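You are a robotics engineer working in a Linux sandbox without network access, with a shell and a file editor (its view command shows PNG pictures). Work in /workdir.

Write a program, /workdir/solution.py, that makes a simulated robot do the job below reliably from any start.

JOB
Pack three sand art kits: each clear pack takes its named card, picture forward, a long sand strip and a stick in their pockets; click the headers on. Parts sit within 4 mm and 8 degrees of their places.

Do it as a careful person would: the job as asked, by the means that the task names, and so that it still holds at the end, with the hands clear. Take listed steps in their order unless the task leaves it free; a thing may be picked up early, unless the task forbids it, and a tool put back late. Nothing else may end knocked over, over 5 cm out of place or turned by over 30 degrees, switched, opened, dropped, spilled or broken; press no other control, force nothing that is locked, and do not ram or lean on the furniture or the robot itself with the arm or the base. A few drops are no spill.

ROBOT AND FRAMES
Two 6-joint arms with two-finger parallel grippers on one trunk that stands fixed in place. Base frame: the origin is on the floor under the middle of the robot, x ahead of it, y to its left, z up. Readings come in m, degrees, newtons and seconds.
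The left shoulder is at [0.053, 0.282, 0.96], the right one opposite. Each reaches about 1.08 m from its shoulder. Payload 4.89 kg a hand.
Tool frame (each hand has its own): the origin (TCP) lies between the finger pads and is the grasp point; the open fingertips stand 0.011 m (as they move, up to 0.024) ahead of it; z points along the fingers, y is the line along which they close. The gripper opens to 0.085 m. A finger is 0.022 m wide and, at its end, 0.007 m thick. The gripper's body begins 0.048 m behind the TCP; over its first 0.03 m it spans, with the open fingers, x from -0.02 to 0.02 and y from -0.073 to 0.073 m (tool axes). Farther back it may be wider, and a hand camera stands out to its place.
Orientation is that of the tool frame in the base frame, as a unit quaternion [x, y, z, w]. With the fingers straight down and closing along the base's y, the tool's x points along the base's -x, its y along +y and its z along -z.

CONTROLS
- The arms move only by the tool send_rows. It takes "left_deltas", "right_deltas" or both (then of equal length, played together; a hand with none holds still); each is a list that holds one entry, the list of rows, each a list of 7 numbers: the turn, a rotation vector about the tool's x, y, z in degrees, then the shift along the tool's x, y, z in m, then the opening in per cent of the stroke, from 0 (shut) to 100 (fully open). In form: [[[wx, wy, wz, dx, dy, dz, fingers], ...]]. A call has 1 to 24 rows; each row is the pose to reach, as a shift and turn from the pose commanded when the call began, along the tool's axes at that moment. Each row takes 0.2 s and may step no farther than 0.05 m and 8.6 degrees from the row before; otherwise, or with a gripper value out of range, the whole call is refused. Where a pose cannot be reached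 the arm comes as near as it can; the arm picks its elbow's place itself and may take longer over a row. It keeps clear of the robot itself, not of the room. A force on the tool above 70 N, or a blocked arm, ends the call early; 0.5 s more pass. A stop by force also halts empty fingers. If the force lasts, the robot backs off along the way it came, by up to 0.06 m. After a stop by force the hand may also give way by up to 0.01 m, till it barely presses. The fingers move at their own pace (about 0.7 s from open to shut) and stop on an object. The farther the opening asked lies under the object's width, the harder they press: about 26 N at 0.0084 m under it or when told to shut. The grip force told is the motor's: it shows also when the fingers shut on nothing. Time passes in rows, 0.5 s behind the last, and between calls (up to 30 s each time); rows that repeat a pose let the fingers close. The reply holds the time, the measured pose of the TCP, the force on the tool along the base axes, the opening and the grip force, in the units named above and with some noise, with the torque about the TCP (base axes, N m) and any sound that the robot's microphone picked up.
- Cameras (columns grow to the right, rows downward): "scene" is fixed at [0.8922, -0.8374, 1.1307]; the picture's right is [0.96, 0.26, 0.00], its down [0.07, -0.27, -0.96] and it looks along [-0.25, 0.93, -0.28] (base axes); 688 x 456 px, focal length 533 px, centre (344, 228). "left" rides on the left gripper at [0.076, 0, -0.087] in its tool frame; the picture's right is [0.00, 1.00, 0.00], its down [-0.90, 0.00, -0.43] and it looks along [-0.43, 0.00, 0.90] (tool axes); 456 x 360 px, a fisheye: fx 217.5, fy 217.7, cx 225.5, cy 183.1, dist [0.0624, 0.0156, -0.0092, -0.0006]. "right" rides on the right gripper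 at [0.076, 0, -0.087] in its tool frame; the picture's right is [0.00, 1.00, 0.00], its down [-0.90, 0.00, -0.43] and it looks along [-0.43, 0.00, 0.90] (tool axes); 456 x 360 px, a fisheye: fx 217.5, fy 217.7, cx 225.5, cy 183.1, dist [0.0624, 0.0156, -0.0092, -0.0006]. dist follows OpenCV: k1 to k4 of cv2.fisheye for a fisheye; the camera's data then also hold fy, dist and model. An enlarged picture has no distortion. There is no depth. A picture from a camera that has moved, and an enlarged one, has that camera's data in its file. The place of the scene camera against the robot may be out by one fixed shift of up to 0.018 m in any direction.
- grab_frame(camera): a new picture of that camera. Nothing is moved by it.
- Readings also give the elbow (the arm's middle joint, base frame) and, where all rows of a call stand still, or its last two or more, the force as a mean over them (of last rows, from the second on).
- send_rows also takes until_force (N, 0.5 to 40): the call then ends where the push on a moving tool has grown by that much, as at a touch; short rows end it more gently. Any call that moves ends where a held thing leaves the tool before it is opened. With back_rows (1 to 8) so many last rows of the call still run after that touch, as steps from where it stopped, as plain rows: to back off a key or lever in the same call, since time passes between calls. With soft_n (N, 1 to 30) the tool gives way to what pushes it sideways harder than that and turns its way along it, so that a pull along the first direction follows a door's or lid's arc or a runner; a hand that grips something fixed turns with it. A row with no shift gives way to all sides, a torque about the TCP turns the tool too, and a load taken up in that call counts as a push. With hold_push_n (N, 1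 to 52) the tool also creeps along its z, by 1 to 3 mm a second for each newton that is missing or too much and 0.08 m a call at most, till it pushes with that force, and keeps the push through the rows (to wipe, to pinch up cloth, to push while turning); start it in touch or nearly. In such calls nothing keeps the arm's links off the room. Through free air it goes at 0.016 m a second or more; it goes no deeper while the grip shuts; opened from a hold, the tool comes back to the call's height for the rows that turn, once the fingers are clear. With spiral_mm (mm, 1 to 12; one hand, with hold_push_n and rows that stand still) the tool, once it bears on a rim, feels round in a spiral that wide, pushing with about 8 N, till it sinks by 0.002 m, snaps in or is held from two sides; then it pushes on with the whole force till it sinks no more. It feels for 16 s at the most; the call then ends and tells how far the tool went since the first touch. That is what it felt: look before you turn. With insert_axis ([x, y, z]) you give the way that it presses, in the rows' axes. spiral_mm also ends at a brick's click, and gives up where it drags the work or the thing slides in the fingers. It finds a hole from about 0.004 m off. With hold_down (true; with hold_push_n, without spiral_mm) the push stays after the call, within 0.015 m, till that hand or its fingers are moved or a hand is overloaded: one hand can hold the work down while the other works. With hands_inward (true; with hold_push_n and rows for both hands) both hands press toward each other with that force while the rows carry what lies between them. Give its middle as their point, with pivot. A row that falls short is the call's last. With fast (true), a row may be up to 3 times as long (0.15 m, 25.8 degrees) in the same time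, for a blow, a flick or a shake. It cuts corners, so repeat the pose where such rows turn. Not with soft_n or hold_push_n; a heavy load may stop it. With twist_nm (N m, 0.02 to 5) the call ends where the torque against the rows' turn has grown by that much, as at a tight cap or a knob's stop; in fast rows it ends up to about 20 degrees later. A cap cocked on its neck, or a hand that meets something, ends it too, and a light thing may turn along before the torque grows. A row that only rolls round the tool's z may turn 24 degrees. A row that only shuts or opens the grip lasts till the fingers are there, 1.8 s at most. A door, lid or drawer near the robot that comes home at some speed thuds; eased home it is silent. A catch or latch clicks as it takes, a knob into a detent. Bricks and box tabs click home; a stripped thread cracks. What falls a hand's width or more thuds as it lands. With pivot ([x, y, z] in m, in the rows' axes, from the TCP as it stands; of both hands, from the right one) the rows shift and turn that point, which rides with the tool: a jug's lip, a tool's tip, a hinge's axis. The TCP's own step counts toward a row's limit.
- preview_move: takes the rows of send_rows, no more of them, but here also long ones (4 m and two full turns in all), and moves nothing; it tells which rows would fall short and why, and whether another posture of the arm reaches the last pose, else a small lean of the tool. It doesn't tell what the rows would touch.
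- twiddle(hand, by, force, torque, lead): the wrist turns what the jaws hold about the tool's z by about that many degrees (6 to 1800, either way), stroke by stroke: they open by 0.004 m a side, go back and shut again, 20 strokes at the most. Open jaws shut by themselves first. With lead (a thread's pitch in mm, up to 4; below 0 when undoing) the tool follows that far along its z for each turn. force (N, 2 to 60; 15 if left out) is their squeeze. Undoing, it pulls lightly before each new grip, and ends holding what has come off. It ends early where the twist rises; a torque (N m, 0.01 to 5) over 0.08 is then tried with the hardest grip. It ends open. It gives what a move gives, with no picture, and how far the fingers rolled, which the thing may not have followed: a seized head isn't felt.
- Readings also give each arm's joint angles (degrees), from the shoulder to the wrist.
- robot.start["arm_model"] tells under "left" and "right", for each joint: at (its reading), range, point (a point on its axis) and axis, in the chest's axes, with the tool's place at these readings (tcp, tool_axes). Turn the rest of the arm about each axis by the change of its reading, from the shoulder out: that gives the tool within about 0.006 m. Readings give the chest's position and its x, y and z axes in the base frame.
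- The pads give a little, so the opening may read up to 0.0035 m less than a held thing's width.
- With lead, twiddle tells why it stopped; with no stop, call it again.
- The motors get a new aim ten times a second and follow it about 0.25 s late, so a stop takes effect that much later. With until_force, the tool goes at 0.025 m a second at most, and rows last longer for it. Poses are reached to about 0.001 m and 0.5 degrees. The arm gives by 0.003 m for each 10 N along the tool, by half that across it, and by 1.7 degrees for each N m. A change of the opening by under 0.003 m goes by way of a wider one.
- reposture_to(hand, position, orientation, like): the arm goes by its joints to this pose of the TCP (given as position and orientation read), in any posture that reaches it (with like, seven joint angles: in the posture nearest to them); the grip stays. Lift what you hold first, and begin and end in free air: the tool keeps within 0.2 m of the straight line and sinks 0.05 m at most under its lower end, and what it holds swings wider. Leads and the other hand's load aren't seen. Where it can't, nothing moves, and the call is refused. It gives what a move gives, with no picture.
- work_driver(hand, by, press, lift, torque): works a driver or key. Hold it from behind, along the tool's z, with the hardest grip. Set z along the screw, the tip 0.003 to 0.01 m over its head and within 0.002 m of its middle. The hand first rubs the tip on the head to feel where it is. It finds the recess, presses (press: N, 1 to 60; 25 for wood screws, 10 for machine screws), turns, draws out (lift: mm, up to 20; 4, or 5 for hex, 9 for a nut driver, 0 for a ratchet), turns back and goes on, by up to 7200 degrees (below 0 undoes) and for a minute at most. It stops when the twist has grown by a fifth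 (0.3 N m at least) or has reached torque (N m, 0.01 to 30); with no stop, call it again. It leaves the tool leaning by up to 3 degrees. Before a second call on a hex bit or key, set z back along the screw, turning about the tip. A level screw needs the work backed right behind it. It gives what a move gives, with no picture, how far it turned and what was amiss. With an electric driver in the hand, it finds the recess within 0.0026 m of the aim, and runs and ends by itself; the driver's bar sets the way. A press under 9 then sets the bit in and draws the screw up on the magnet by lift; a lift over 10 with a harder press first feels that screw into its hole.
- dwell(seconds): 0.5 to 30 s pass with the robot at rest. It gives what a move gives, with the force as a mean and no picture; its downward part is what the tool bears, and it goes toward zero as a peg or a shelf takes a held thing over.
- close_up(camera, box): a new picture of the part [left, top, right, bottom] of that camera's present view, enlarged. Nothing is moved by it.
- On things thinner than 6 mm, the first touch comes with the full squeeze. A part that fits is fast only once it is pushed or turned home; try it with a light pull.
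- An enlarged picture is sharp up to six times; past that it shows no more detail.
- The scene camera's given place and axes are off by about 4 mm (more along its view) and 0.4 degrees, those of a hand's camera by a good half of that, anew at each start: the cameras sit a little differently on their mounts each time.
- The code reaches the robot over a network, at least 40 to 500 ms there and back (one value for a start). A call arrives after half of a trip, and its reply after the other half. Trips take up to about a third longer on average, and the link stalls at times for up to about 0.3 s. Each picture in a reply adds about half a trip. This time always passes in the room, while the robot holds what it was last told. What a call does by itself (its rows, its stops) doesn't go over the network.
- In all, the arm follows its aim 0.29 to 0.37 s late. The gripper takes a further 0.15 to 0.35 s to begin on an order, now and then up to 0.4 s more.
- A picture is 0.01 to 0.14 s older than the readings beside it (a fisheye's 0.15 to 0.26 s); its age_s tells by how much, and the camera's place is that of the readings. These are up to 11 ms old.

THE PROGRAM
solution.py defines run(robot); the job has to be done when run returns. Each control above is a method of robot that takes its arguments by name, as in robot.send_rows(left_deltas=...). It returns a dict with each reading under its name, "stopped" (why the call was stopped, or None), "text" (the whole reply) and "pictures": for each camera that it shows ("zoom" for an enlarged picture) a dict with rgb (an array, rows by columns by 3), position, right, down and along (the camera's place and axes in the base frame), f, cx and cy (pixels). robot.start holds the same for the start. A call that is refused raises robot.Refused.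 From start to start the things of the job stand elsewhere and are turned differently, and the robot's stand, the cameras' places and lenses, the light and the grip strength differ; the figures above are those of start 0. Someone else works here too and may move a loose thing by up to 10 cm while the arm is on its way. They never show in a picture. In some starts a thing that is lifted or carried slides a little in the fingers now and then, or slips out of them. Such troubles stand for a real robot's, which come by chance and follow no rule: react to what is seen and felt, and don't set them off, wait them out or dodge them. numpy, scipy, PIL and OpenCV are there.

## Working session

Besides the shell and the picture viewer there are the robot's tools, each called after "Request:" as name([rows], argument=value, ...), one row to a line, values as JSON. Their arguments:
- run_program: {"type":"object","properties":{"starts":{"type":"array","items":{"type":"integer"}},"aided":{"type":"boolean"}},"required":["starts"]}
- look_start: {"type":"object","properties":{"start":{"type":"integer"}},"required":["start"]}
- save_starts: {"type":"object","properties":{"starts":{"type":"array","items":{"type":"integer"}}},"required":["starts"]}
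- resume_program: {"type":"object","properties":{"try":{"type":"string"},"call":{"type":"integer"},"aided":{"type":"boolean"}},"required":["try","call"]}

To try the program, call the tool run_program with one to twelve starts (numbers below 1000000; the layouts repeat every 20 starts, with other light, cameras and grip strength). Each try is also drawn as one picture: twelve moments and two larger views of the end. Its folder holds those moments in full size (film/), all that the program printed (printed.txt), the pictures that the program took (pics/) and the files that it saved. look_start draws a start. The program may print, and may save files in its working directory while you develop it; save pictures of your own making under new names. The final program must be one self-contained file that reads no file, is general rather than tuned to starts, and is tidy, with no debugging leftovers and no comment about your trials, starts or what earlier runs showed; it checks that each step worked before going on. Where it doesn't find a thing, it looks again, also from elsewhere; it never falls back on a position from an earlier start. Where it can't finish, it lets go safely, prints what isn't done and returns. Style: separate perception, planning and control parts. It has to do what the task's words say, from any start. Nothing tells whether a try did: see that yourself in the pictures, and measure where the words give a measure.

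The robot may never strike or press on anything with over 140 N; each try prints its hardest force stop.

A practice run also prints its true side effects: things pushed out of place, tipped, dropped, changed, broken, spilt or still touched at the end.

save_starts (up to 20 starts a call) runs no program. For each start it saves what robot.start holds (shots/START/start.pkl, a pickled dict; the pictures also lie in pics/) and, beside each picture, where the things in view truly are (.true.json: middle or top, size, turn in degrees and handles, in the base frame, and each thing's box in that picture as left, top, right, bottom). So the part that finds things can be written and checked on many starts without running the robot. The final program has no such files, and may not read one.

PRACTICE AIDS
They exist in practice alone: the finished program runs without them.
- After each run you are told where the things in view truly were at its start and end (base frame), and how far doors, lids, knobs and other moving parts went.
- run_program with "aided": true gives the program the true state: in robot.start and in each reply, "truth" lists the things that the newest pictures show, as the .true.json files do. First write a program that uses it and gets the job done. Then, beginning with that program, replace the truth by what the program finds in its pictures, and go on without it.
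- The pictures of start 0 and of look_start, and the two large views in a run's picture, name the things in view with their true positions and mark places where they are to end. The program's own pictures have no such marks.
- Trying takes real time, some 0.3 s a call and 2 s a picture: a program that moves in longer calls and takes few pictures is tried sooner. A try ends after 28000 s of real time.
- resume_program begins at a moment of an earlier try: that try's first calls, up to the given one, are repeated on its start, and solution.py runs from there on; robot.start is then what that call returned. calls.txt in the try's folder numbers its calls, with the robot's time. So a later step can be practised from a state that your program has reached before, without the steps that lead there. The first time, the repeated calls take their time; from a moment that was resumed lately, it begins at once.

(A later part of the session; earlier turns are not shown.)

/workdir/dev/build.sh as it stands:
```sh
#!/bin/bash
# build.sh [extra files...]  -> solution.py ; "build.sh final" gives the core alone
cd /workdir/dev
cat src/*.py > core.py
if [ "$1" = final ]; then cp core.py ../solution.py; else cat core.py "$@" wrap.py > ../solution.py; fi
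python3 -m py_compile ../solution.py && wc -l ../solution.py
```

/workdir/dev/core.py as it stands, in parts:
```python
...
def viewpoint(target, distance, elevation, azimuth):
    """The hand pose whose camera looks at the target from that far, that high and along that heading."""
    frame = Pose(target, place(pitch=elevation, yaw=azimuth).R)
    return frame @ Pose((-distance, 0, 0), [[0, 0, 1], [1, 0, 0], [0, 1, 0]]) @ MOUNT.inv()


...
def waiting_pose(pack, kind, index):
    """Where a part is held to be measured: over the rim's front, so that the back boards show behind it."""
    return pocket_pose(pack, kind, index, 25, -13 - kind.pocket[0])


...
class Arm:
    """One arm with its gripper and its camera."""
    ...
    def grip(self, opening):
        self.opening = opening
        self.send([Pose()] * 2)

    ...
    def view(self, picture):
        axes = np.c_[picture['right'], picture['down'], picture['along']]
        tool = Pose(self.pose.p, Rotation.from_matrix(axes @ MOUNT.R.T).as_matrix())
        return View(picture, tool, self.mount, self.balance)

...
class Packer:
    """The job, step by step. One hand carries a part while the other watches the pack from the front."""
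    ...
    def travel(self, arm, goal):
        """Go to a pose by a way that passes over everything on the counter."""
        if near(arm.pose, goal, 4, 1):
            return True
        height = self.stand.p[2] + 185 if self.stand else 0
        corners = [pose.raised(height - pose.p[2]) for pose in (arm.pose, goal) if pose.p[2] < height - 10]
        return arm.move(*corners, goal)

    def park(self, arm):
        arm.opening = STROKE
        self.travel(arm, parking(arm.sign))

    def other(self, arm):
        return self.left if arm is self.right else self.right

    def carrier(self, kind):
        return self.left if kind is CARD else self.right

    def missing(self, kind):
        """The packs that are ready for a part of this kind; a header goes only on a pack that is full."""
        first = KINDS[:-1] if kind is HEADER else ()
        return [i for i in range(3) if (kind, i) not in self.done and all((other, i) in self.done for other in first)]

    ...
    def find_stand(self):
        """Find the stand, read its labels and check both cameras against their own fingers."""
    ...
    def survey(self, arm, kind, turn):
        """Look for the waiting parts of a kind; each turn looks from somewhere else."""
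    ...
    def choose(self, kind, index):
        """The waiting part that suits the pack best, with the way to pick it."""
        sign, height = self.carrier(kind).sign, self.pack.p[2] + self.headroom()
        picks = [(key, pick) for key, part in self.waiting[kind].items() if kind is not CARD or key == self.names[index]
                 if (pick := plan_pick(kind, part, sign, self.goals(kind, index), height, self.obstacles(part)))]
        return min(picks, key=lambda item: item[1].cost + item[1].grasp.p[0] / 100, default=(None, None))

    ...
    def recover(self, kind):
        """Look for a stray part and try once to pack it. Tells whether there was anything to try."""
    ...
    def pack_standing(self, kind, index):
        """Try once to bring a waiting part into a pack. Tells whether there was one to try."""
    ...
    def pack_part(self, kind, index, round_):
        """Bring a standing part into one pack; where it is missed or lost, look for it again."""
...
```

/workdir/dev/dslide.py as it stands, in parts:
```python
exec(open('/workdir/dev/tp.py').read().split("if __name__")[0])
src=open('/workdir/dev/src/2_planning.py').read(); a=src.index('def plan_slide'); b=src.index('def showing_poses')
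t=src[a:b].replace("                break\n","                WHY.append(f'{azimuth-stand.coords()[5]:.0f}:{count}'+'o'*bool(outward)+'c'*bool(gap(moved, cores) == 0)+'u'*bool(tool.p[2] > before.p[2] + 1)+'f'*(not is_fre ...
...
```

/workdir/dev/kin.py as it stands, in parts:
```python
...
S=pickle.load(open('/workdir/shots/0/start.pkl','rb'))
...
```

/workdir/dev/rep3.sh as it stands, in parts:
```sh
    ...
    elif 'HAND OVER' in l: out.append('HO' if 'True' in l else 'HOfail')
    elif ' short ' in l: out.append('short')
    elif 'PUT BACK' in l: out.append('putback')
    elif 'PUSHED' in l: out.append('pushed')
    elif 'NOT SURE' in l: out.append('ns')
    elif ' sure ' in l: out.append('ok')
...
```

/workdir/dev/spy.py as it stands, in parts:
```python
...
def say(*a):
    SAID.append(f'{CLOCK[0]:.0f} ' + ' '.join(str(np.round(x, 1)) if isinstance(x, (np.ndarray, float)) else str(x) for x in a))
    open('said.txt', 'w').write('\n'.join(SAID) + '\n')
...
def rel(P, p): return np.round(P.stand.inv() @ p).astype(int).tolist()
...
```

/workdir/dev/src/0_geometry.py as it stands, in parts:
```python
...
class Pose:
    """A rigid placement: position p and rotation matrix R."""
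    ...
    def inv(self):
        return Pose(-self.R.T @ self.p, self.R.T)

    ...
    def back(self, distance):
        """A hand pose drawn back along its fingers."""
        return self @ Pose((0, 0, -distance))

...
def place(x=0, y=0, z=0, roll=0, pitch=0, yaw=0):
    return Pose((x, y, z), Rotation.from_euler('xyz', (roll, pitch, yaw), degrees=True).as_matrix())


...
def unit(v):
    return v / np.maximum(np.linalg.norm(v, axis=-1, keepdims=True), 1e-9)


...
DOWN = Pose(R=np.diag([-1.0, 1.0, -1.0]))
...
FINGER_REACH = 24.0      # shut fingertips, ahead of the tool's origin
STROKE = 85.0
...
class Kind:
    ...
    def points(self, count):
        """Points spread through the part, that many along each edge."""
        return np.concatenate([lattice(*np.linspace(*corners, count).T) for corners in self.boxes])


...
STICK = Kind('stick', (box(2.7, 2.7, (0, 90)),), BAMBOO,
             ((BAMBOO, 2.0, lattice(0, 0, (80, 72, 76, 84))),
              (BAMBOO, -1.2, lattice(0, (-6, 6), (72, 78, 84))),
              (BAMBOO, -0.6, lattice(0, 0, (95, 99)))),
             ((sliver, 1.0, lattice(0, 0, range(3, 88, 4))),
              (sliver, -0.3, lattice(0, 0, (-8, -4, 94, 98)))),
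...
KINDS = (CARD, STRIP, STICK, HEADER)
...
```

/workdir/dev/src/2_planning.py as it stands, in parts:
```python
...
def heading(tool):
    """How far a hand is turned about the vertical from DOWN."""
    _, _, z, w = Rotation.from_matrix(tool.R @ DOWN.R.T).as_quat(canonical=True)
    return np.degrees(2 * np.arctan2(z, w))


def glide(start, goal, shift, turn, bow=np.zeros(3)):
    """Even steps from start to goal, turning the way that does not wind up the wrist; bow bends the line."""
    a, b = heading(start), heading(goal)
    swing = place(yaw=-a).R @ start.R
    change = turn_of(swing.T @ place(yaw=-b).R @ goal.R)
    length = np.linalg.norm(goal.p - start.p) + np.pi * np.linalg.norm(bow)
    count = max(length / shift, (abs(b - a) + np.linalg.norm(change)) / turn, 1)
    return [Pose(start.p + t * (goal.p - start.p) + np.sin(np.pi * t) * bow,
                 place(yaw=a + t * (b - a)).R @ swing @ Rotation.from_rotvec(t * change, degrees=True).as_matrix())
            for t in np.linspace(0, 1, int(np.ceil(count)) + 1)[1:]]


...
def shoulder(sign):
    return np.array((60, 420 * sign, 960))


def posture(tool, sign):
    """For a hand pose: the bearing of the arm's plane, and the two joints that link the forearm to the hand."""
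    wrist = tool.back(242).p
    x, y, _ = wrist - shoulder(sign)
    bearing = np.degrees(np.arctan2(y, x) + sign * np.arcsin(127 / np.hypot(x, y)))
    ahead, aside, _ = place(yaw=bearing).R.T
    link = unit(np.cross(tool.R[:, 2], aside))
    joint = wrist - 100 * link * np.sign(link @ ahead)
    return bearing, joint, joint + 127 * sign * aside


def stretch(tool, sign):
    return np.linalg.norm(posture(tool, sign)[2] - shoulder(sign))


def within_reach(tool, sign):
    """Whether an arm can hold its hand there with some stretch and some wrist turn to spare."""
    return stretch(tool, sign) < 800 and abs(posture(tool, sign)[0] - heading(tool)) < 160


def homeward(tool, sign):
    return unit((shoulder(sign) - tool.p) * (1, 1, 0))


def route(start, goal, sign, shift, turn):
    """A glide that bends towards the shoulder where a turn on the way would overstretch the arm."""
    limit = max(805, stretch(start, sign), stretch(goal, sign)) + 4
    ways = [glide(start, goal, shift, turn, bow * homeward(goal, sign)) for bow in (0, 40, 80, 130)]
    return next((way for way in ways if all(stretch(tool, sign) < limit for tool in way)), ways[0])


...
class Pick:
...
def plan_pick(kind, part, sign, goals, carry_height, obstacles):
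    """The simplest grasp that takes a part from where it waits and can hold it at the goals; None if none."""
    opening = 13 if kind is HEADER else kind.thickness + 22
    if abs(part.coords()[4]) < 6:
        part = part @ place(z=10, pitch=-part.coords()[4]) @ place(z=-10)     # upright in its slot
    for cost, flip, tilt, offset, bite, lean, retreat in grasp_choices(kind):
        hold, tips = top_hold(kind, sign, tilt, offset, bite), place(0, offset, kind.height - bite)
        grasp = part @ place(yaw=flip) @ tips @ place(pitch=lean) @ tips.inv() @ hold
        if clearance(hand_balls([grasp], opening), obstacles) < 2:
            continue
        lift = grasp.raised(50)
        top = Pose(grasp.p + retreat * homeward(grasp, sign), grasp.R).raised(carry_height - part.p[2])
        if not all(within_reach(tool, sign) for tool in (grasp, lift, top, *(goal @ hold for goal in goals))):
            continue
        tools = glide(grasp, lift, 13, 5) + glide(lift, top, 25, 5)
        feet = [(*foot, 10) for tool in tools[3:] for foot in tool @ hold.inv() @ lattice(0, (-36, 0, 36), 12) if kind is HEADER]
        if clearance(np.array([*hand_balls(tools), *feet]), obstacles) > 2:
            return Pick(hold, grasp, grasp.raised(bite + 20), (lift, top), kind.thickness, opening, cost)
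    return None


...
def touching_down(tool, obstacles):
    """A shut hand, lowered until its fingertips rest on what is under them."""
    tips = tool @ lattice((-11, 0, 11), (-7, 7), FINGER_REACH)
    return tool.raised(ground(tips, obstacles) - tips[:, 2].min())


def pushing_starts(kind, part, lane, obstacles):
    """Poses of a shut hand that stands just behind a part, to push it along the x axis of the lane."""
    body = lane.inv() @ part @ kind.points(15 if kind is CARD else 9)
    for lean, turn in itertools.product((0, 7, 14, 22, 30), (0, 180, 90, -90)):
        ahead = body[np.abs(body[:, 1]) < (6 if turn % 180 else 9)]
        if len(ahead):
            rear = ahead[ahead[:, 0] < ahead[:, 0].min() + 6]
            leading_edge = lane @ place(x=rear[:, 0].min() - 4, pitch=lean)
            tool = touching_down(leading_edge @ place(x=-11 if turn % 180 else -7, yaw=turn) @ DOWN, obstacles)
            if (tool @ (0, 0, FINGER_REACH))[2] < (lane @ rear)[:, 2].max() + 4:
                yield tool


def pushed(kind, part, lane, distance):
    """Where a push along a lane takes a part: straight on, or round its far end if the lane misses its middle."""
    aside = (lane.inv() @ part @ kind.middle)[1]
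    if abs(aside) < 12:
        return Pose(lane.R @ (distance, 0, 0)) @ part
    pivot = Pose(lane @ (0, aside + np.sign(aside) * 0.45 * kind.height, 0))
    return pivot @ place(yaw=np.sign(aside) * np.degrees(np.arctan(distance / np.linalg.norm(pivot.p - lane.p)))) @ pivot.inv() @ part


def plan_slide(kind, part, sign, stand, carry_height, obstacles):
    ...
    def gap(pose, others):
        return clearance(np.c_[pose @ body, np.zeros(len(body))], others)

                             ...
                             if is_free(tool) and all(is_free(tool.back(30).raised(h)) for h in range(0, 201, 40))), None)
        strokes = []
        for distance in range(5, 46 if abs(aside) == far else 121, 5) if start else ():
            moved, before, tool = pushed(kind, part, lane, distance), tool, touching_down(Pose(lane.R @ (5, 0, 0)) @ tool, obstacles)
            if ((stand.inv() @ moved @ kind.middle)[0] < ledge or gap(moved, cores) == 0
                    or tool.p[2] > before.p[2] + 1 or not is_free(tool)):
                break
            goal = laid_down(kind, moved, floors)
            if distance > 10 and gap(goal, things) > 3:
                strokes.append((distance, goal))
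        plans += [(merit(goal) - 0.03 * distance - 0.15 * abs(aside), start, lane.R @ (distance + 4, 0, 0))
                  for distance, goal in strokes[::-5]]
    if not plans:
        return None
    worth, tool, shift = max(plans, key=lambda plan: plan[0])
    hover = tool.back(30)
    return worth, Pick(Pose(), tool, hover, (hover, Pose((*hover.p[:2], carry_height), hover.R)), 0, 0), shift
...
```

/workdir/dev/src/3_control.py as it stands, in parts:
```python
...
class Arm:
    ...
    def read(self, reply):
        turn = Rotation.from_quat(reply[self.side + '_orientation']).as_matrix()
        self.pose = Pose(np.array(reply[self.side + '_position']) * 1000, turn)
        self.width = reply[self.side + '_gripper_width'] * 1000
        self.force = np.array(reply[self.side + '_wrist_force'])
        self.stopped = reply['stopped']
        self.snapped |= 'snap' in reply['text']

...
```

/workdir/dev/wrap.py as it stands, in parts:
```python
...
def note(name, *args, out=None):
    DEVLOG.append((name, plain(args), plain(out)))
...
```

View /workdir/dev/m.png

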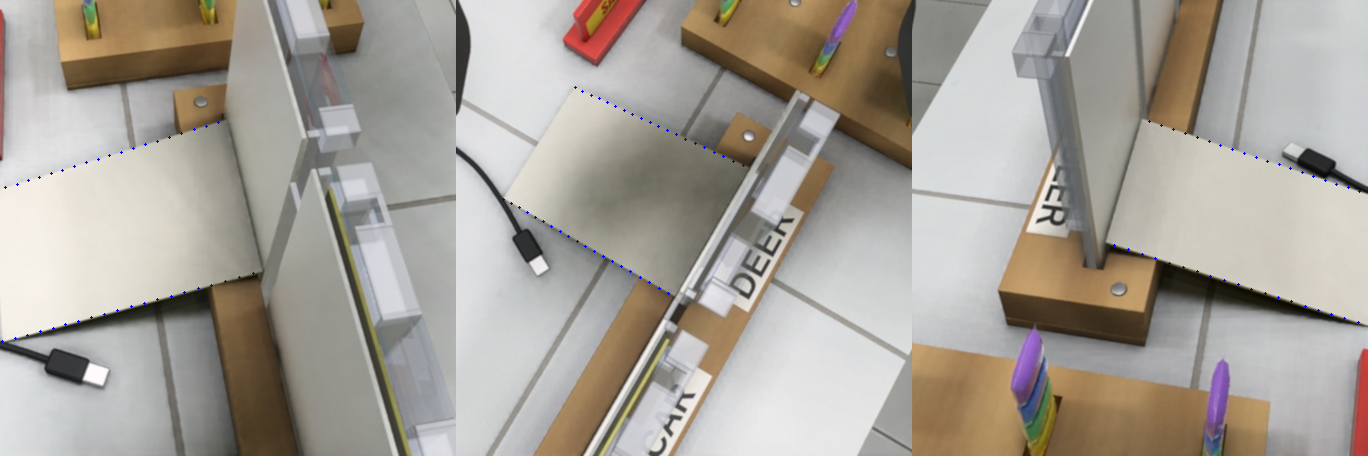

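```bash
cd /workdir/dev; python3 - <<'E'
def sub(f,a,b):
    s=open(f).read(); assert s.count(a)==1,(f,a,s.count(a)); open(f,'w').write(s.replace(a,b))
G,P,C='src/0_geometry.py','src/2_planning.py','src/3_control.py'
sub(P,'''def glide(start, goal, shift, turn, bow=np.zeros(3)):
    """Even steps from start to goal, turning the way that does not wind up the wrist; bow bends the line."""
    a, b = heading(start), heading(goal)
''','''def glide(start, goal, shift, turn, about=0, bow=np.zeros(3)):
    """Even steps from start to goal. The heading turns by the angle nearest to about; bow bends the line."""
    a = heading(start)
    b = a + about + (heading(goal) - a - about + 180) % 360 - 180
''')
s=open(P).read(); a=s.index('def posture'); b=s.index('def homeward')
s=s[:a]+'''def posture(tool, sign):
    """For a hand pose: the roll of the wrist, and the two joints that link the forearm to the hand."""
    wrist = tool.back(242).p
    x, y, _ = wrist - shoulder(sign)
    bearing = np.degrees(np.arctan2(y, x) + sign * np.arcsin(127 / np.hypot(x, y)))
    ahead, aside, _ = place(yaw=bearing).R.T
    link = unit(np.cross(tool.R[:, 2], aside))
    link *= np.sign(link @ ahead)
    joint = wrist - 100 * link
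    return np.degrees(np.arctan2(-link @ tool.R[:, 1], -link @ tool.R[:, 0])), joint, joint + 127 * sign * aside


def stretch(tool, sign):
    return np.linalg.norm(posture(tool, sign)[2] - shoulder(sign))


def within_reach(tool, sign):
    """Whether an arm can hold its hand there with some stretch and some wrist roll to spare."""
    roll, _, forearm_end = posture(tool, sign)
    return np.linalg.norm(forearm_end - shoulder(sign)) < 800 and abs(roll) < 170


'''+s[b:]
open(P,'w').write(s)
sub(P,'''    """A glide that bends towards the shoulder where a turn on the way would overstretch the arm."""
    limit = max(805, stretch(start, sign), stretch(goal, sign)) + 4
    ways = [glide(start, goal, shift, turn, bow * homeward(goal, sign)) for bow in (0, 40, 80, 130)]
''','''    """A glide that does not wind up the wrist, and bends towards the shoulder where it would overstretch the arm."""
    about = posture(goal, sign)[0] - posture(start, sign)[0]
    limit = max(805, stretch(start, sign), stretch(goal, sign)) + 4
    ways = [glide(start, goal, shift, turn, about, bow * homeward(goal, sign)) for bow in (0, 40, 80, 130)]
''')
sub(P,"tools = glide(grasp, lift, 13, 5) + glide(lift, top, 25, 5)","tools = glide(grasp, lift, 13, 5) + glide(lift, top, 25, 5)")
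s=open(P).read(); a=s.index('def pushing_starts'); b=s.index('def pushed')
s=s[:a]+'''def pushing_starts(kind, part, lane, obstacles):
    """Poses of a shut hand from which it can push a part along a lane: just behind it, or on a stick, which rolls."""
    body = lane.inv() @ part @ kind.points(15)
    for ahead, lean, turn in itertools.product((-4, 5, 12) if kind is STICK else (-4,), (0, 7, 14, 22, 30), (0, 180, 90, -90)):
        depth, width = (7, 11) if turn % 180 else (11, 7)
        met = body[np.abs(body[:, 1]) < width + 2]
        if len(met) and np.abs(met[:, 1]).min() < width - 2 and ahead * lean < 80:
            rear = met[met[:, 0] < met[:, 0].min() + 6]
            leading_edge = lane @ place(x=rear[:, 0].min() + ahead, pitch=lean)
            tool = touching_down(leading_edge @ place(x=-depth, yaw=turn) @ DOWN, obstacles)
            if (tool @ (0, 0, FINGER_REACH))[2] < (lane @ rear)[:, 2].max() + 4:
                yield tool


'''+s[b:]
open(P,'w').write(s)
sub(P,"            if distance > 10 and gap(goal, things) > 3:","            if distance > 10 and gap(goal, things) > gap(part, things) + 3:")
E
cat > /tmp/a.py <<'E'
exec(open('/workdir/dev/kin.py').read().split("if __name__")[0]); _ik=ik
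exec(open('/workdir/dev/lab.py').read())
rng=np.random.default_rng(0)
for side,sign in (('left',1),('right',-1)):
  for k in range(5):
    goal=place(rng.uniform(650,800),rng.uniform(-100,100),rng.uniform(850,1000))@place(roll=rng.uniform(-40,40),pitch=rng.uniform(-50,20))@place(yaw=rng.uniform(-180,180))@DOWN
    if not within_reach(goal,sign): continue
    start=Pose(np.array(S[side+'_position'])*1000,DOWN.R); q=None; worst=0
    for t in route(start,goal,sign,60,15): q,e=_ik(side,t.p/1000,t.R,q); worst=max(worst,abs(q[6]))
    print(side,round(posture(goal,sign)[0],1),q[6].round(1),round(heading(goal)),round(e,2),round(worst))
E
python3 /tmp/a.py
```

```text
left 167.3 166.6 151 0.0 167
left -147.9 -148.3 179 0.0 148
left 37.0 36.5 17 0.0 36
left 71.4 70.8 52 0.0 71
right -85.0 84.4 -66 0.0 84
right -97.3 96.8 -65 0.0 97
right 32.5 -33.1 54 0.0 33
```

```bash
cd /workdir/dev; cp drops.py drops_v1.py; cat > drops.py <<'E'
# practice harness: the fingers open once for each part somewhere on its way
import random
_send = Arm.send
def send(self, steps, openings=None, **options):
    at = getattr(self, 'drop_at', None)
    if at is None or at >= len(steps):
        if at is not None: self.drop_at -= len(steps)
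        return _send(self, steps, openings, **options)
    self.drop_at = None
    say('INJECTED DROP at', (self.pose @ steps[at]).p)
    steps = (steps + steps[-1:] * 3)[:min(at + 4, 24)]
    _send(self, steps, [self.drop_open if k >= at else 0 for k in range(len(steps))], **options)
    self.grip(0); self.stopped = 'drop'
Arm.send = send
_deliver = Packer.deliver
def deliver(self, arm, kind, index, pick, way):
    way = list(way)
    if way[0][1] == 10 and not self.astray:
        goal = waiting_pose(self.pack, kind, index) @ pick.hold
        n0 = len(glide(arm.pose, pick.way[0], 10, 7)) + 2
        n1 = len(glide(pick.way[0], pick.way[1], 40, 7)) + 2
        legs = [w for w, _ in way[1:]] + [goal]
        n2 = sum(len(glide(a, b, 40, 7)) + 2 for a, b in zip(legs, legs[1:]))
        arm.drop_at, arm.drop_open = n0 + self.rnd.randrange(-2, n1 + n2 - 5), kind.thickness + 10
        self.astray = True
    try:
        return _deliver(self, arm, kind, index, pick, way)
    finally:
        arm.drop_at = None
Packer.deliver = deliver
IGNORE = []
def tell_truth(P, kind):
    at = P.lost_at.get(kind, P.stand.p)
    arm = P.left if at[1] > 0 else P.right
    P.park(P.other(arm)); arm.opening = STROKE
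    P.travel(arm, viewpoint((min(at[0], 800), at[1], 760), 420, 72, 0))
    r = arm.robot.grab_frame(camera=arm.side)
    T = [t for t in r.get('truth', []) if kind.name in t['name'] and all(np.linalg.norm(np.array(t['centre']) * 1000 - p) > 8 for p in IGNORE)
         and not (abs(rel(P, np.array(t['centre']) * 1000)[0] + 1) < 8 and abs(rel(P, np.array(t['centre']) * 1000)[1]) < 140 and (t['tilt'] < 5 or t['tilt'] > 175))]
    say('  TRUTH', [(t['name'], rel(P, np.array(t['centre']) * 1000), t['yaw'], t['tilt']) for t in T])
    note('drop', kind, r.get('truth'), arm.view(r['pictures'][arm.side]))
    return [np.array(t['centre']) * 1000 for t in T]
_spots = search_spots
def search_spots(stand, origin): return _spots(stand, origin)[:8]
_fallen = spot_fallen
def spot_fallen(views, kind, *a):
    return [r for r in _fallen(views, kind, *a) if all(np.linalg.norm(r @ kind.middle - p) > 22 for p in IGNORE)]
def run(robot):
    t0 = time.time()
    P = Packer(robot); P.find_stand()
    P.rnd = random.Random(int(abs(robot.start['left_wrist_force'][0] * 1e4) + P.stand.p[0] * 1000 + robot.start['left_position'][0] * 1e4))
    note('stand', P.stand, P.pack)
    for kind in KINDS:
        lost = []
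        for index in (0, 1, 2):
            if (kind, index) in P.done or time.time() - t0 > 4200: continue
            P.astray = False; P.vain[kind] = 0
            for turn in (0, 1):
                if not P.choose(kind, index)[1]: P.waiting[kind] = P.survey(P.carrier(kind), kind, turn)
            key, _ = P.choose(kind, index)
            IGNORE[:] = lost + [p @ kind.middle for k, p in P.waiting[kind].items() if k != key]
            before = len(P.missing(kind))
            P.pack_part(kind, index, 0) if False else P.pack_standing(kind, index)
            if len(P.missing(kind)) == before:
                T = tell_truth(P, kind)
                if not T or T[0][2] > 700:
                    P.waiting[kind] = {k: p for k, p in P.survey(P.carrier(kind), kind, 0).items() if all(np.linalg.norm(p @ kind.middle - q) > 22 for q in IGNORE)}
                    if P.waiting[kind]: say('RESULT', kind.name, 'standing'); P.pack_standing(kind, index)
                    P.waiting[kind] = {}
                    for _ in range(6):
                        if len(P.missing(kind)) < before or not P.recover(kind) and P.vain[kind] != 1: break
                    say('RESULT', kind.name, 'recovered' if len(P.missing(kind)) < before else 'LOST', 'wall', round(time.time() - t0))
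                if len(P.missing(kind)) == before:
                    lost += tell_truth(P, kind); P.done.add((kind, index))
    P.park(P.left); P.park(P.right)
E
./build.sh spy.py drops.py; sed -i "s/elif ' short ' in l: out.append('short')/elif ' short ' in l and out[-1:]!=['short'] and out[-1:]!=['\\\\n  drop']: out.append('short')/; s/elif 'NOT SURE' in l: out.append('ns')/elif 'NOT SURE' in l: out+=['ns']*(out[-1:]!=['ns'])/" rep3.sh
```

```text
1907 ../solution.py
```

Request:
run_program(starts=[300,301,303,304,307,308,312,315], aided=true)

```text
start 300: the program ran to its end; ended at 3477 s after 1298 calls; force stops 0; side effects: kit stick on the floor; picture: runs/028_start300/film.png
truly, at the start (base frame, m): fish card middle [0.759, 0.42, 0.824], turned -90.0 degrees; car card middle [0.815, 0.342, 0.824], turned -90.0 degrees; deer card middle [0.703, 0.498, 0.824], turned -90.0 degrees; long sand strip middle [0.702, -0.095, 0.798], turned -90.0 degrees; long bamboo stick middle [0.704, -0.139, 0.809], turned -90.0 degrees; long sand strip middle [0.762, -0.095, 0.798], turned -90.0 degrees; long bamboo stick middle [0.764, -0.139, 0.809], turned -90.0 degrees; long sand strip middle [0.822, -0.095, 0.798], turned -90.0 degrees; long bamboo stick middle [0.824, -0.139, 0.809], turned -90.0 degrees; red header middle [0.881, -0.175, 0.781], turned -116.0 degrees; red header middle [0.893, -0.309, 0.781], turned 95.0 degrees; red header middle [0.756, -0.225, 0.781], turned 57.0 degrees; clear triple pack middle [0.756, 0.115, 0.829], turned -90.0 degrees
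truly, at the end (base frame, m): fish card middle [0.773, 0.112, 0.824], turned 0.0 degrees; car card middle [0.76, 0.115, 0.83], turned -90.0 degrees; deer card middle [0.76, 0.017, 0.83], turned -90.0 degrees; long sand strip middle [0.75, 0.231, 0.855], turned -90.0 degrees; long sand strip middle [0.75, 0.134, 0.855], turned -90.0 degrees; long sand strip middle [0.75, 0.036, 0.855], turned -90.0 degrees; red header middle [0.751, 0.115, 0.905], turned -90.0 degrees; red header middle [1.045, 0.015, 0.768], turned 84.0 degrees; red header middle [0.751, 0.212, 0.905], turned 90.0 degrees; clear triple pack middle [0.755, 0.115, 0.829], turned -90.0 degrees

start 301: the program ran to its end; ended at 3222 s after 1185 calls; force stops 1, the hardest at 73 N; side effects: none; picture: runs/028_start301/film.png
truly, at the start (base frame, m): fish card middle [0.709, 0.42, 0.824], turned -90.0 degrees; car card middle [0.765, 0.342, 0.824], turned -90.0 degrees; deer card middle [0.653, 0.498, 0.824], turned -90.0 degrees; long sand strip middle [0.652, -0.095, 0.798], turned -90.0 degrees; long bamboo stick middle [0.654, -0.139, 0.809], turned -90.0 degrees; long sand strip middle [0.712, -0.095, 0.798], turned -90.0 degrees; long bamboo stick middle [0.714, -0.139, 0.809], turned -90.0 degrees; long sand strip middle [0.772, -0.095, 0.798], turned -90.0 degrees; long bamboo stick middle [0.774, -0.139, 0.809], turned -90.0 degrees; red header middle [0.709, -0.244, 0.781], turned -24.0 degrees; red header middle [0.803, -0.346, 0.781], turned -48.0 degrees; red header middle [0.833, -0.208, 0.781], turned 83.0 degrees; clear triple pack middle [0.706, 0.115, 0.829], turned -90.0 degrees
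truly, at the end (base frame, m): fish card middle [0.71, 0.211, 0.83], turned -90.0 degrees; car card middle [0.71, 0.114, 0.83], turned -90.0 degrees; deer card middle [0.71, 0.017, 0.83], turned -90.0 degrees; long sand strip middle [0.765, 0.235, 0.763], turned 13.0 degrees; long bamboo stick middle [0.702, 0.184, 0.844], turned -98.0 degrees; long sand strip middle [0.701, 0.133, 0.855], turned -90.0 degrees; long bamboo stick middle [0.702, 0.087, 0.844], turned -22.0 degrees; long sand strip middle [0.701, 0.232, 0.855], turned -90.0 degrees; long bamboo stick middle [0.768, -0.15, 0.82], turned -94.0 degrees; red header middle [0.703, 0.212, 0.905], turned -90.0 degrees; red header middle [0.972, -0.003, 0.768], turned -40.0 degrees; red header middle [0.703, 0.018, 0.905], turned 90.0 degrees; clear triple pack middle [0.706, 0.115, 0.829], turned -90.0 degrees
truly, parts that move: yellow tray right inner wall turns from 90 (shut) to 0 (open) degrees: 0 at the start, 0 to 0 on the way, 0 at the end; yellow tray right wall top turns from 90 (shut) to 0 (open) degrees: 0 at the start, 0 to 0 on the way, 0 at the end; yellow tray right front ear turns from 90 (shut) to 0 (open) degrees: 0 at the start, 0 to 0 on the way, 0 at the end

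start 303: the program ran to its end; ended at 3029 s after 1065 calls; force stops 0; side effects: kit stick on the floor; picture: runs/028_start303/film.png
truly, at the start (base frame, m): fish card middle [0.659, 0.27, 0.824], turned -90.0 degrees; car card middle [0.715, 0.192, 0.824], turned -90.0 degrees; deer card middle [0.603, 0.348, 0.824], turned -90.0 degrees; long sand strip middle [0.602, -0.245, 0.798], turned -90.0 degrees; long bamboo stick middle [0.604, -0.289, 0.809], turned -90.0 degrees; long sand strip middle [0.662, -0.245, 0.798], turned -90.0 degrees; long bamboo stick middle [0.664, -0.289, 0.809], turned -90.0 degrees; long sand strip middle [0.722, -0.245, 0.798], turned -90.0 degrees; long bamboo stick middle [0.724, -0.289, 0.809], turned -90.0 degrees; red header middle [0.796, -0.26, 0.781], turned 87.0 degrees; red header middle [0.653, -0.442, 0.781], turned 102.0 degrees; red header middle [0.781, -0.374, 0.781], turned 91.0 degrees; clear triple pack middle [0.656, -0.035, 0.829], turned -90.0 degrees
truly, at the end (base frame, m): fish card middle [0.659, 0.061, 0.83], turned -90.0 degrees; car card middle [0.659, -0.034, 0.83], turned -90.0 degrees; deer card middle [0.659, -0.131, 0.83], turned -90.0 degrees; long sand strip middle [0.758, -0.252, 0.771], turned -2.0 degrees; long bamboo stick middle [0.611, -0.413, 0.001], turned 11.0 degrees; long sand strip middle [0.65, -0.017, 0.855], turned -90.0 degrees; long bamboo stick middle [0.652, -0.063, 0.844], turned -163.0 degrees; long sand strip middle [0.651, -0.115, 0.855], turned 89.0 degrees; long bamboo stick middle [0.651, -0.159, 0.844], turned 67.0 degrees; red header middle [0.652, -0.132, 0.905], turned 91.0 degrees; red header middle [0.652, 0.062, 0.905],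 turned -91.0 degrees; red header middle [0.652, -0.035, 0.905], turned -89.0 degrees; bottle middle [0.67, 0.561, 0.778], turned 180.0 degrees; bottle middle [0.76, 0.551, 0.778], turned -90.0 degrees

start 304: the program ran to its end; ended at 2433 s after 1002 calls; force stops 0; side effects: none; picture: runs/028_start304/film.png
truly, at the start (base frame, m): fish card middle [0.809, 0.32, 0.824], turned -90.0 degrees; car card middle [0.865, 0.242, 0.824], turned -90.0 degrees; deer card middle [0.753, 0.398, 0.824], turned -90.0 degrees; long sand strip middle [0.752, -0.195, 0.798], turned -90.0 degrees; long bamboo stick middle [0.754, -0.239, 0.809], turned -90.0 degrees; long sand strip middle [0.812, -0.195, 0.798], turned -90.0 degrees; long bamboo stick middle [0.814, -0.239, 0.809], turned -90.0 degrees; long sand strip middle [0.872, -0.195, 0.798], turned -90.0 degrees; long bamboo stick middle [0.874, -0.239, 0.809], turned -90.0 degrees; red header middle [0.851, -0.415, 0.781], turned 3.0 degrees; red header middle [0.943, -0.106, 0.781], turned -18.0 degrees; red header middle [0.873, -0.298, 0.781], turned -137.0 degrees
truly, at the end (base frame, m): fish card middle [0.925, 0.113, 0.761], turned -179.0 degrees; car card middle [0.852, 0.248, 0.78], turned -84.0 degrees; deer card middle [0.81, -0.083, 0.83], turned -90.0 degrees; long sand strip middle [0.8, 0.131, 0.855], turned -90.0 degrees; long sand strip middle [0.8, 0.033, 0.855], turned -90.0 degrees; long sand strip middle [0.8, -0.062, 0.855], turned -90.0 degrees; red header middle [0.925, 0.114, 0.769], turned 108.0 degrees; red header middle [1.011, -0.22, 0.77], turned 155.0 degrees; red header middle [0.802, 0.015, 0.905], turned -90.0 degrees
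truly, parts that move: yellow tray right inner wall turns from 90 (shut) to 0 (open) degrees: 0 at the start, 0 to 0 on the way, 0 at the end; yellow tray right wall top turns from 90 (shut) to 0 (open) degrees: 0 at the start, 0 to 0 on the way, 0 at the end; yellow tray right front ear turns from 90 (shut) to 0 (open) degrees: 0 at the start, 0 to 0 on the way, 0 at the end

start 307: the program ran to its end; ended at 2843 s after 1056 calls; force stops 0; side effects: none; picture: runs/028_start307/film.png
truly, at the start (base frame, m): fish card middle [0.809, 0.37, 0.824], turned -90.0 degrees; car card middle [0.865, 0.292, 0.824], turned -90.0 degrees; deer card middle [0.753, 0.448, 0.824], turned -90.0 degrees; long sand strip middle [0.752, -0.145, 0.798], turned -90.0 degrees; long bamboo stick middle [0.754, -0.189, 0.809], turned -90.0 degrees; long sand strip middle [0.812, -0.145, 0.798], turned -90.0 degrees; long bamboo stick middle [0.814, -0.189, 0.809], turned -90.0 degrees; long sand strip middle [0.872, -0.145, 0.798], turned -90.0 degrees; long bamboo stick middle [0.874, -0.189, 0.809], turned -90.0 degrees; red header middle [0.727, -0.031, 0.781], turned 120.0 degrees; red header middle [0.803, -0.428, 0.781], turned -66.0 degrees; red header middle [0.909, -0.305, 0.781], turned 120.0 degrees; clear triple pack middle [0.806, 0.065, 0.829], turned -90.0 degrees
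truly, at the end (base frame, m): fish card middle [0.914, 0.217, 0.763], turned -86.0 degrees; car card middle [0.811, 0.064, 0.83], turned -90.0 degrees; deer card middle [0.875, -0.034, 0.776], turned -89.0 degrees; long sand strip middle [0.743, 0.365, 0.768], turned 8.0 degrees; long bamboo stick middle [0.803, 0.134, 0.844], turned -90.0 degrees; long sand strip middle [0.958, -0.073, 0.764], turned 52.0 degrees; long bamboo stick middle [0.81, -0.166, 0.819], turned -88.0 degrees; long sand strip middle [0.802, -0.013, 0.855], turned -90.0 degrees; long bamboo stick middle [0.849, -0.102, 0.761], turned -89.0 degrees; red header middle [0.805, 0.162, 0.905], turned -90.0 degrees; red header middle [0.805, 0.065, 0.905], turned 90.0 degrees; red header middle [0.805, -0.032, 0.905], turned -90.0 degrees
truly, parts that move: yellow tray right inner wall turns from 90 (shut) to 0 (open) degrees: 0 at the start, 0 to 0 on the way, 0 at the end; yellow tray right wall top turns from 90 (shut) to 0 (open) degrees: 0 at the start, 0 to 0 on the way, 0 at the end; yellow tray right front ear turns from 90 (shut) to 0 (open) degrees: 0 at the start, 0 to 0 on the way, 0 at the end; top stock drawer slides from 0 (shut) to 475 (open) mm: 0 at the start, 0 to 0 on the way, 0 at the end

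start 308: the program ran to its end; ended at 3566 s after 1424 calls; force stops 2, the hardest at 84 N; side effects: none; picture: runs/028_start308/film.png
truly, at the start (base frame, m): fish card middle [0.759, 0.32, 0.824], turned -90.0 degrees; car card middle [0.815, 0.242, 0.824], turned -90.0 degrees; deer card middle [0.703, 0.398, 0.824], turned -90.0 degrees; long sand strip middle [0.702, -0.195, 0.798], turned -90.0 degrees; long bamboo stick middle [0.704, -0.239, 0.809], turned -90.0 degrees; long sand strip middle [0.762, -0.195, 0.798], turned -90.0 degrees; long bamboo stick middle [0.764, -0.239, 0.809], turned -90.0 degrees; long sand strip middle [0.822, -0.195, 0.798], turned -90.0 degrees; long bamboo stick middle [0.824, -0.239, 0.809], turned -90.0 degrees; red header middle [0.726, -0.321, 0.781], turned 11.0 degrees; red header middle [0.728, -0.449, 0.781], turned 137.0 degrees; red header middle [0.883, -0.391, 0.781], turned -119.0 degrees; clear triple pack middle [0.756, 0.015, 0.829], turned -90.0 degrees
truly, at the end (base frame, m): fish card middle [0.759, 0.111, 0.83], turned -90.0 degrees; car card middle [0.76, 0.015, 0.83], turned -90.0 degrees; deer card middle [0.76, -0.082, 0.83], turned -90.0 degrees; long sand strip middle [0.869, -0.194, 0.775], turned 62.0 degrees; long bamboo stick middle [0.751, 0.085, 0.844], turned -157.0 degrees; long sand strip middle [0.75, 0.129, 0.855], turned -92.0 degrees; long bamboo stick middle [0.817, 0.016, 0.776], turned 79.0 degrees; long sand strip middle [0.822, -0.089, 0.763], turned -93.0 degrees; long bamboo stick middle [0.751, -0.11, 0.844], turned 23.0 degrees; red header middle [0.751, 0.111, 0.905], turned 90.0 degrees; red header middle [1.034, 0.041, 0.769], turned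 -36.0 degrees; red header middle [1.166, -0.104, 0.785], turned -42.0 degrees; bottle middle [0.77, 0.611, 0.778], turned 180.0 degrees
truly, parts that move: yellow tray right inner wall turns from 90 (shut) to 0 (open) degrees: 0 at the start, 0 to 0 on the way, 0 at the end; yellow tray right wall top turns from 90 (shut) to 0 (open) degrees: 0 at the start, 0 to 0 on the way, 0 at the end; yellow tray right front ear turns from 90 (shut) to 0 (open) degrees: 0 at the start, 0 to 0 on the way, 0 at the end

start 312: the program ran to its end; ended at 2482 s after 1110 calls; force stops 0; side effects: kit header on the floor; picture: runs/028_start312/film.png
truly, at the start (base frame, m): fish card middle [0.759, 0.27, 0.824], turned -90.0 degrees; car card middle [0.815, 0.192, 0.824], turned -90.0 degrees; deer card middle [0.703, 0.348, 0.824], turned -90.0 degrees; long sand strip middle [0.702, -0.245, 0.798], turned -90.0 degrees; long bamboo stick middle [0.704, -0.289, 0.809], turned -90.0 degrees; long sand strip middle [0.762, -0.245, 0.798], turned -90.0 degrees; long bamboo stick middle [0.764, -0.289, 0.809], turned -90.0 degrees; long sand strip middle [0.822, -0.245, 0.798], turned -90.0 degrees; long bamboo stick middle [0.824, -0.289, 0.809], turned -90.0 degrees; red header middle [0.699, -0.389, 0.781], turned -88.0 degrees; red header middle [0.827, -0.37, 0.781], turned -3.0 degrees; red header middle [0.844, -0.454, 0.781], turned -115.0 degrees; clear triple pack middle [0.756, -0.035, 0.829], turned -90.0 degrees
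truly, at the end (base frame, m): fish card middle [0.76, 0.061, 0.83], turned -90.0 degrees; car card middle [0.76, -0.035, 0.83], turned -90.0 degrees; deer card middle [0.76, -0.13, 0.83], turned -90.0 degrees; long sand strip middle [0.75, 0.081, 0.855], turned 91.0 degrees; long bamboo stick middle [0.811, -0.211, 0.767], turned -87.0 degrees; long sand strip middle [0.82, -0.205, 0.763], turned -82.0 degrees; long bamboo stick middle [0.751, -0.061, 0.844], turned 113.0 degrees; long sand strip middle [0.751, -0.112, 0.855], turned -96.0 degrees; red header middle [0.169, -0.191, 0.039], turned -34.0 degrees; red header middle [0.752, -0.035, 0.905], turned 90.0 degrees; red header middle [0.85, -0.455, 0.781], turned -115.0 degrees; bottle middle [0.77, 0.561, 0.778], turned 180.0 degrees
truly, parts that move: yellow tray right inner wall turns from 90 (shut) to 0 (open) degrees: 0 at the start, 0 to 0 on the way, 0 at the end; yellow tray right wall top turns from 90 (shut) to 0 (open) degrees: 0 at the start, 0 to 0 on the way, 0 at the end; yellow tray right front ear turns from 90 (shut) to 0 (open) degrees: 0 at the start, 0 to 0 on the way, 0 at the end

start 315: the program ran to its end; ended at 316 s after 145 calls; force stops 0; side effects: none; picture: runs/028_start315/film.png
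truly, at the start (base frame, m): fish card middle [0.809, 0.27, 0.824], turned -90.0 degrees; car card middle [0.865, 0.192, 0.824], turned -90.0 degrees; deer card middle [0.753, 0.348, 0.824], turned -90.0 degrees; long sand strip middle [0.752, -0.245, 0.798], turned -90.0 degrees; long bamboo stick middle [0.754, -0.289, 0.809], turned -90.0 degrees; long sand strip middle [0.812, -0.245, 0.798], turned -90.0 degrees; long bamboo stick middle [0.814, -0.289, 0.809], turned -90.0 degrees; long sand strip middle [0.872, -0.245, 0.798], turned -90.0 degrees; long bamboo stick middle [0.874, -0.289, 0.809], turned -90.0 degrees; red header middle [0.849, -0.466, 0.781], turned 71.0 degrees; red header middle [0.929, -0.165, 0.781], turned 19.0 degrees; red header middle [0.756, -0.132, 0.781], turned -98.0 degrees; clear triple pack middle [0.806, -0.035, 0.829], turned -90.0 degrees
truly, at the end (base frame, m): fish card middle [0.786, 0.209, 0.775], turned -93.0 degrees; car card middle [0.87, 0.192, 0.824], turned -90.0 degrees; deer card middle [0.753, 0.348, 0.824], turned -90.0 degrees; long sand strip middle [0.752, -0.245, 0.798], turned -90.0 degrees; long bamboo stick middle [0.754, -0.289, 0.809], turned -90.0 degrees; long sand strip middle [0.812, -0.245, 0.798], turned -90.0 degrees; long bamboo stick middle [0.814, -0.289, 0.809], turned -90.0 degrees; long sand strip middle [0.872, -0.245, 0.798], turned -90.0 degrees; long bamboo stick middle [0.874, -0.289, 0.809], turned -90.0 degrees; red header middle [0.849, -0.466, 0.781], turned 71.0 degrees; red header middle [0.929, -0.165, 0.781], turned 19.0 degrees; red header middle [0.756, -0.132, 0.781], turned -98.0 degrees; large usb plug middle [1.005, 0.155, 0.763], turned -90.0 degrees; small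 bowl middle [1.06, 0.23, 0.785], turned -90.0 degrees; clear triple pack middle [0.806, -0.035, 0.829], turned -90.0 degrees; bottle middle [0.82, 0.561, 0.778], turned -180.0 degrees
truly, parts that move: yellow tray right inner wall turns from 90 (shut) to 0 (open) degrees: 0 at the start, 0 to 0 on the way, 0 at the end
solution.py:1783: RuntimeWarning: invalid value encountered in arccos
  say('WIPE', self.side, shift, self.pose.p, self.force, 'lean', round(np.degrees(np.arccos(-self.pose.R[2, 2]))))
Traceback (most recent call last):
  File "solution.py", line 1903, in run
    _run(robot)
    ~~~~^^^^^^^
  File "solution.py", line 1863, in run
    if len(P.missing(kind)) < before or not P.recover(kind) and P.vain[kind] != 1: break
                                            ~~~~~~~~~^^^^^^
  File "solution.py", line 1643, in recover
    if (not pinch or tries % 3 == 2) and self.slide(kind, part):
                                         ~~~~~~~~~~^^^^^^^^^^^^
  File "solution.py", line 1715, in g
    out = f(self, *a, **k)
  File "solution.py", line 1548, in slide
    arm.wipe(shift)
    ~~~~~~~~^^^^^^^
  File "solution.py", line 1716, in g
    hook(self, out, *a, **k)
    ~~~~^^^^^^^^^^^^^^^^^^^^
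  File "solution.py", line 1783, in _
    say('WIPE', self.side, shift, self.pose.p, self.force, 'lean', round(np.degrees(np.arccos(-self.pose.R[2, 2]))))
                                                                   ~~~~~^^^^^^^^^^^^^^^^^^^^^^^^^^^^^^^^^^^^^^^^^^^
ValueError: cannot convert float NaN to integer
```

```bash
cd /workdir/dev; ./rep3.sh 028 | grep -vE "^  drop [a-z0-9]+ -> [^ ]+ y[^ ]+ t[^ ]+ (S[^ ]+ P[lr][0-9]+ (id. )?HO|STANDING|S[^ ]+) ok RECOVERED *$"; ./rep3.sh 028 | grep -c "^  drop"
```

```text
300 
  drop card0 -> [10,305,37] y-90 t5 STANDING short nh ns card0 SNone S[18,-3,34] PN noslide S[18,-3,34] PN noslide S[14,-6,33] PN noslide S[18,-3,34] PN noslide S[18,-3,34] PN noslide LOST -> [17,-3,37] y0 t90 
  drop card1 -> [133,101,-26] y-2 t90 S[133,101,-26] Pl16 id1 HO ok RECOVERED short nh card2 -> [-49,383,37] y-90 t2 STANDING ok RECOVERED 
  drop strip1 -> [97,-27,-19] y-45 t98 S[98,-25,-20] Pl19 HO ok RECOVERED short 
  drop strip2 -> [68,-210,11] y-90 t4 STANDING ok RECOVERED short 
  drop stick0 -> [-119,-269,-786] y-85 t90 
  drop stick2 -> [69,-89,-26] y21 t90 S[69,-89,-26] Pl23 short nh S[69,-87,-26] Pl27 short nh S[69,-86,-26] Pl23 wipe S[85,-85,-27] Pl8 short nh S[87,-85,-26] Pl15 HO ok RECOVERED 
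  drop header0 -> [76,-95,-19] y38 t108 S[76,-95,-20] Pl10 wipe S[97,-132,-19] Pl10 miss S[97,-132,-19] Pl21 HO ok RECOVERED 
  drop header2 -> [289,-100,-19] y84 t108 S[290,-100,-20] PN noslide LOST 
301 
  drop card0 -> [3,299,38] y-90 t5 STANDING ok RECOVERED short 
  drop card1 short -> [59,232,38] y-90 t5 STANDING ok RECOVERED 
  drop card2 -> [154,178,-21] y-87 t86 S[153,178,-21] Pl1 id2 HO ok RECOVERED short -> [-54,-210,12] y-90 t0 -> [6,-210,12] y-90 t0 -> [66,-210,12] y-90 t0 STANDING 
  drop strip0 S[65,-210,9] short nh strip0 S[128,-62,-20] Pl14 HO ok RECOVERED 
  drop strip1 -> [60,120,-23] y13 t90 -> [89,-150,-23] y-14 t90 S[88,-151,-25] Pr2 HO ok RECOVERED SNone SNone LOST short nh stick0 -> [-54,-254,23] y-93 t4 STANDING ok RECOVERED 
  drop stick2 -> [63,-265,34] y-93 t19 SNone SNone LOST 
  drop header1 -> [266,-119,-18] y-40 t108 SNone SNone LOST 
  drop header2 -> [127,-325,-5] y82 t0 STANDING short nh header2 S[162,-328,-19] Pr30 HO ok RECOVERED 
303 
  drop card0 -> [10,306,37] y-90 t5 STANDING ok RECOVERED short -> [59,228,37] y-90 t3 STANDING 
  drop card1 S[57,228,37] Pl50 short nh S[67,226,46] Pl39 id1 nh miss nh miss nh miss HOfail putback S[26,227,-4] Pl10 noslide id1 HO ok RECOVERED 
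  drop strip0 -> [101,-213,-16] y89 t90 S[100,-211,-18] Pr46 miss S[100,-213,-17] Pr46 miss S[100,-212,-17] Pr46 noslide miss S[100,-212,-17] Pr46 miss S[100,-211,-18] Pr46 miss S[100,-211,-18] Pr46 noslide miss LOST 
  drop strip1 -> [5,-209,11] y-90 t5 STANDING ok RECOVERED short 
  drop strip2 -> [87,-109,7] y-90 t2 S[86,-110,6] ok RECOVERED short 
  drop stick0 -> [-44,-378,-786] y11 t90 
  drop header0 -> [89,-144,-7] y60 t154 S[89,-145,-8] PN wipe S[98,-136,-20] Pr7 miss S[98,-136,-20] Pr7 HO ok RECOVERED 
304 
  drop card0 -> [70,173,30] y-92 t17 SNone SNone LOST short nh card1 -> [57,222,37] y-90 t5 STANDING short putback S[63,222,51] Pl47 short idNone putback S[107,87,-26] Pl41 short nh S[111,107,-26] PN wipe S[127,82,-26] PN noslide LOST -> [126,81,-26] y-179 t90 -> [45,233,-7] y-84 t103 
  drop strip1 -> [4,-210,11] y-90 t5 STANDING ok RECOVERED short 
  drop strip2 -> [66,-217,20] y-90 t16 S[65,-217,21] ok RECOVERED short 
  drop stick0 -> [-52,-254,22] y-90 t3 -> [8,-229,31] y-89 t34 STANDING short nh stick0 S[8,-228,32] Pr22 HO ok RECOVERED short nh stick1 -> [-53,-255,22] y-90 t5 STANDING ok RECOVERED 
  drop header0 -> [129,80,-18] y108 t108 S[129,80,-17] PN wipe short S[118,100,-17] PN noslide LOST -> [118,99,-18] y108 t108 
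  drop header2 -> [205,-235,-17] y155 t107 S[205,-235,-17] PN noslide LOST 
307 
  drop card0 -> [70,171,31] y-93 t16 SNone SNone LOST 
  drop card1 -> [108,152,-23] y-86 t90 -> [40,212,-2] y-46 t88 S[40,212,-4] Pl4 id1 HO ok RECOVERED 
  drop card2 -> [69,-99,-10] y-89 t74 S[69,-98,-9] PN noslide LOST 
  drop strip0 -> [-63,300,-18] y8 t90 SNone SNone LOST 
  drop strip1 -> [152,-138,-22] y52 t90 S[151,-141,-18] PN noslide LOST 
  drop strip2 -> [66,-210,12] y-90 t0 STANDING ok RECOVERED short 
  drop stick0 -> [-52,-254,23] y-90 t3 -> [4,-232,33] y-89 t29 STANDING ok RECOVERED 
  drop stick1 -> [4,-231,33] y-88 t31 -> [43,-167,-25] y-89 t90 S[42,-167,-24] PN noslide LOST SNone SNone LOST 
308 
  drop card0 -> [149,180,-21] y-91 t86 S[149,179,-21] Pl5 miss S[149,179,-21] Pl13 id0 HO ok RECOVERED 
  drop card2 -> [37,327,-10] y-91 t104 S[37,326,-9] Pl4 id2 HO ok RECOVERED short -> [-54,-209,12] y-90 t0 -> [6,-209,12] y-90 t0 short S[-54,-210,8] 
  drop strip0 S[6,-210,11] ok RECOVERED 
  drop strip1 -> [113,-208,-11] y62 t71 -> [67,-104,-23] y-94 t90 S[114,-208,-14] PN noslide LOST SNone SNone LOST 
  drop stick0 -> [85,97,-25] y4 t90 S[84,96,-23] Pl9 short HO ok RECOVERED 
  drop stick1 -> [61,2,-10] y79 t70 S[60,2,-8] Pr18 miss S[60,2,-9] Pr18 miss S[61,1,-9] Pr18 S[61,2,-9] Pr18 miss S[61,1,-9] Pr18 miss S[62,1,-10] PN LOST 
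  drop header1 -> [278,27,-17] y-36 t108 S[278,26,-17] PN noslide LOST 
  drop header2 -> [410,-118,-1] y-42 t0 STANDING SNone S[410,-118,-3] PN noslide S[398,-123,-4] PN noslide short SNone LOST 
312 
  drop card0 -> [17,263,48] y-92 t26 SNone S[16,264,48] PN S[34,224,41] Pl36 nh miss S[-9,215,-13] Pl3 id0 HO ok RECOVERED 
  drop card2 -> [-54,383,38] y-90 t5 short STANDING ok RECOVERED 
  drop strip1 -> [65,-170,-23] y-82 t90 S[63,-171,-26] PN noslide LOST short nh strip2 -> [67,-210,12] y-90 t0 STANDING ok RECOVERED short 
  drop stick0 -> [56,-176,-19] y-87 t90 SNone S[56,-177,-21] PN noslide SNone LOST 
  drop stick2 -> [64,-255,23] y-67 t8 STANDING short ok RECOVERED 
  drop header0 -> [-580,-150,-745] y-54 t98 
  drop header2 -> [-586,-157,-747] y-34 t108 -> [95,-420,-5] y-115 t0 
315 short 
  drop card0 -> [-18,248,-12] y-95 t90 S[-18,248,-12] Pl16 short nh S[-21,247,-12] Pl12 short nh S[-22,244,-13] Pl27 , line 1783, in _
    say('WIPE', self.side, shift, self.pose.p, self.force, 'lean', round(np.degrees(np.arccos(-self.pose.R[2, 2]))))
                                                                   ~~~~~^^^^^^^^^^^^^^^^^^^^^^^^^^^^^^^^^^^^^^^^^^^
ValueError: cannot convert float NaN to integer


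77
```

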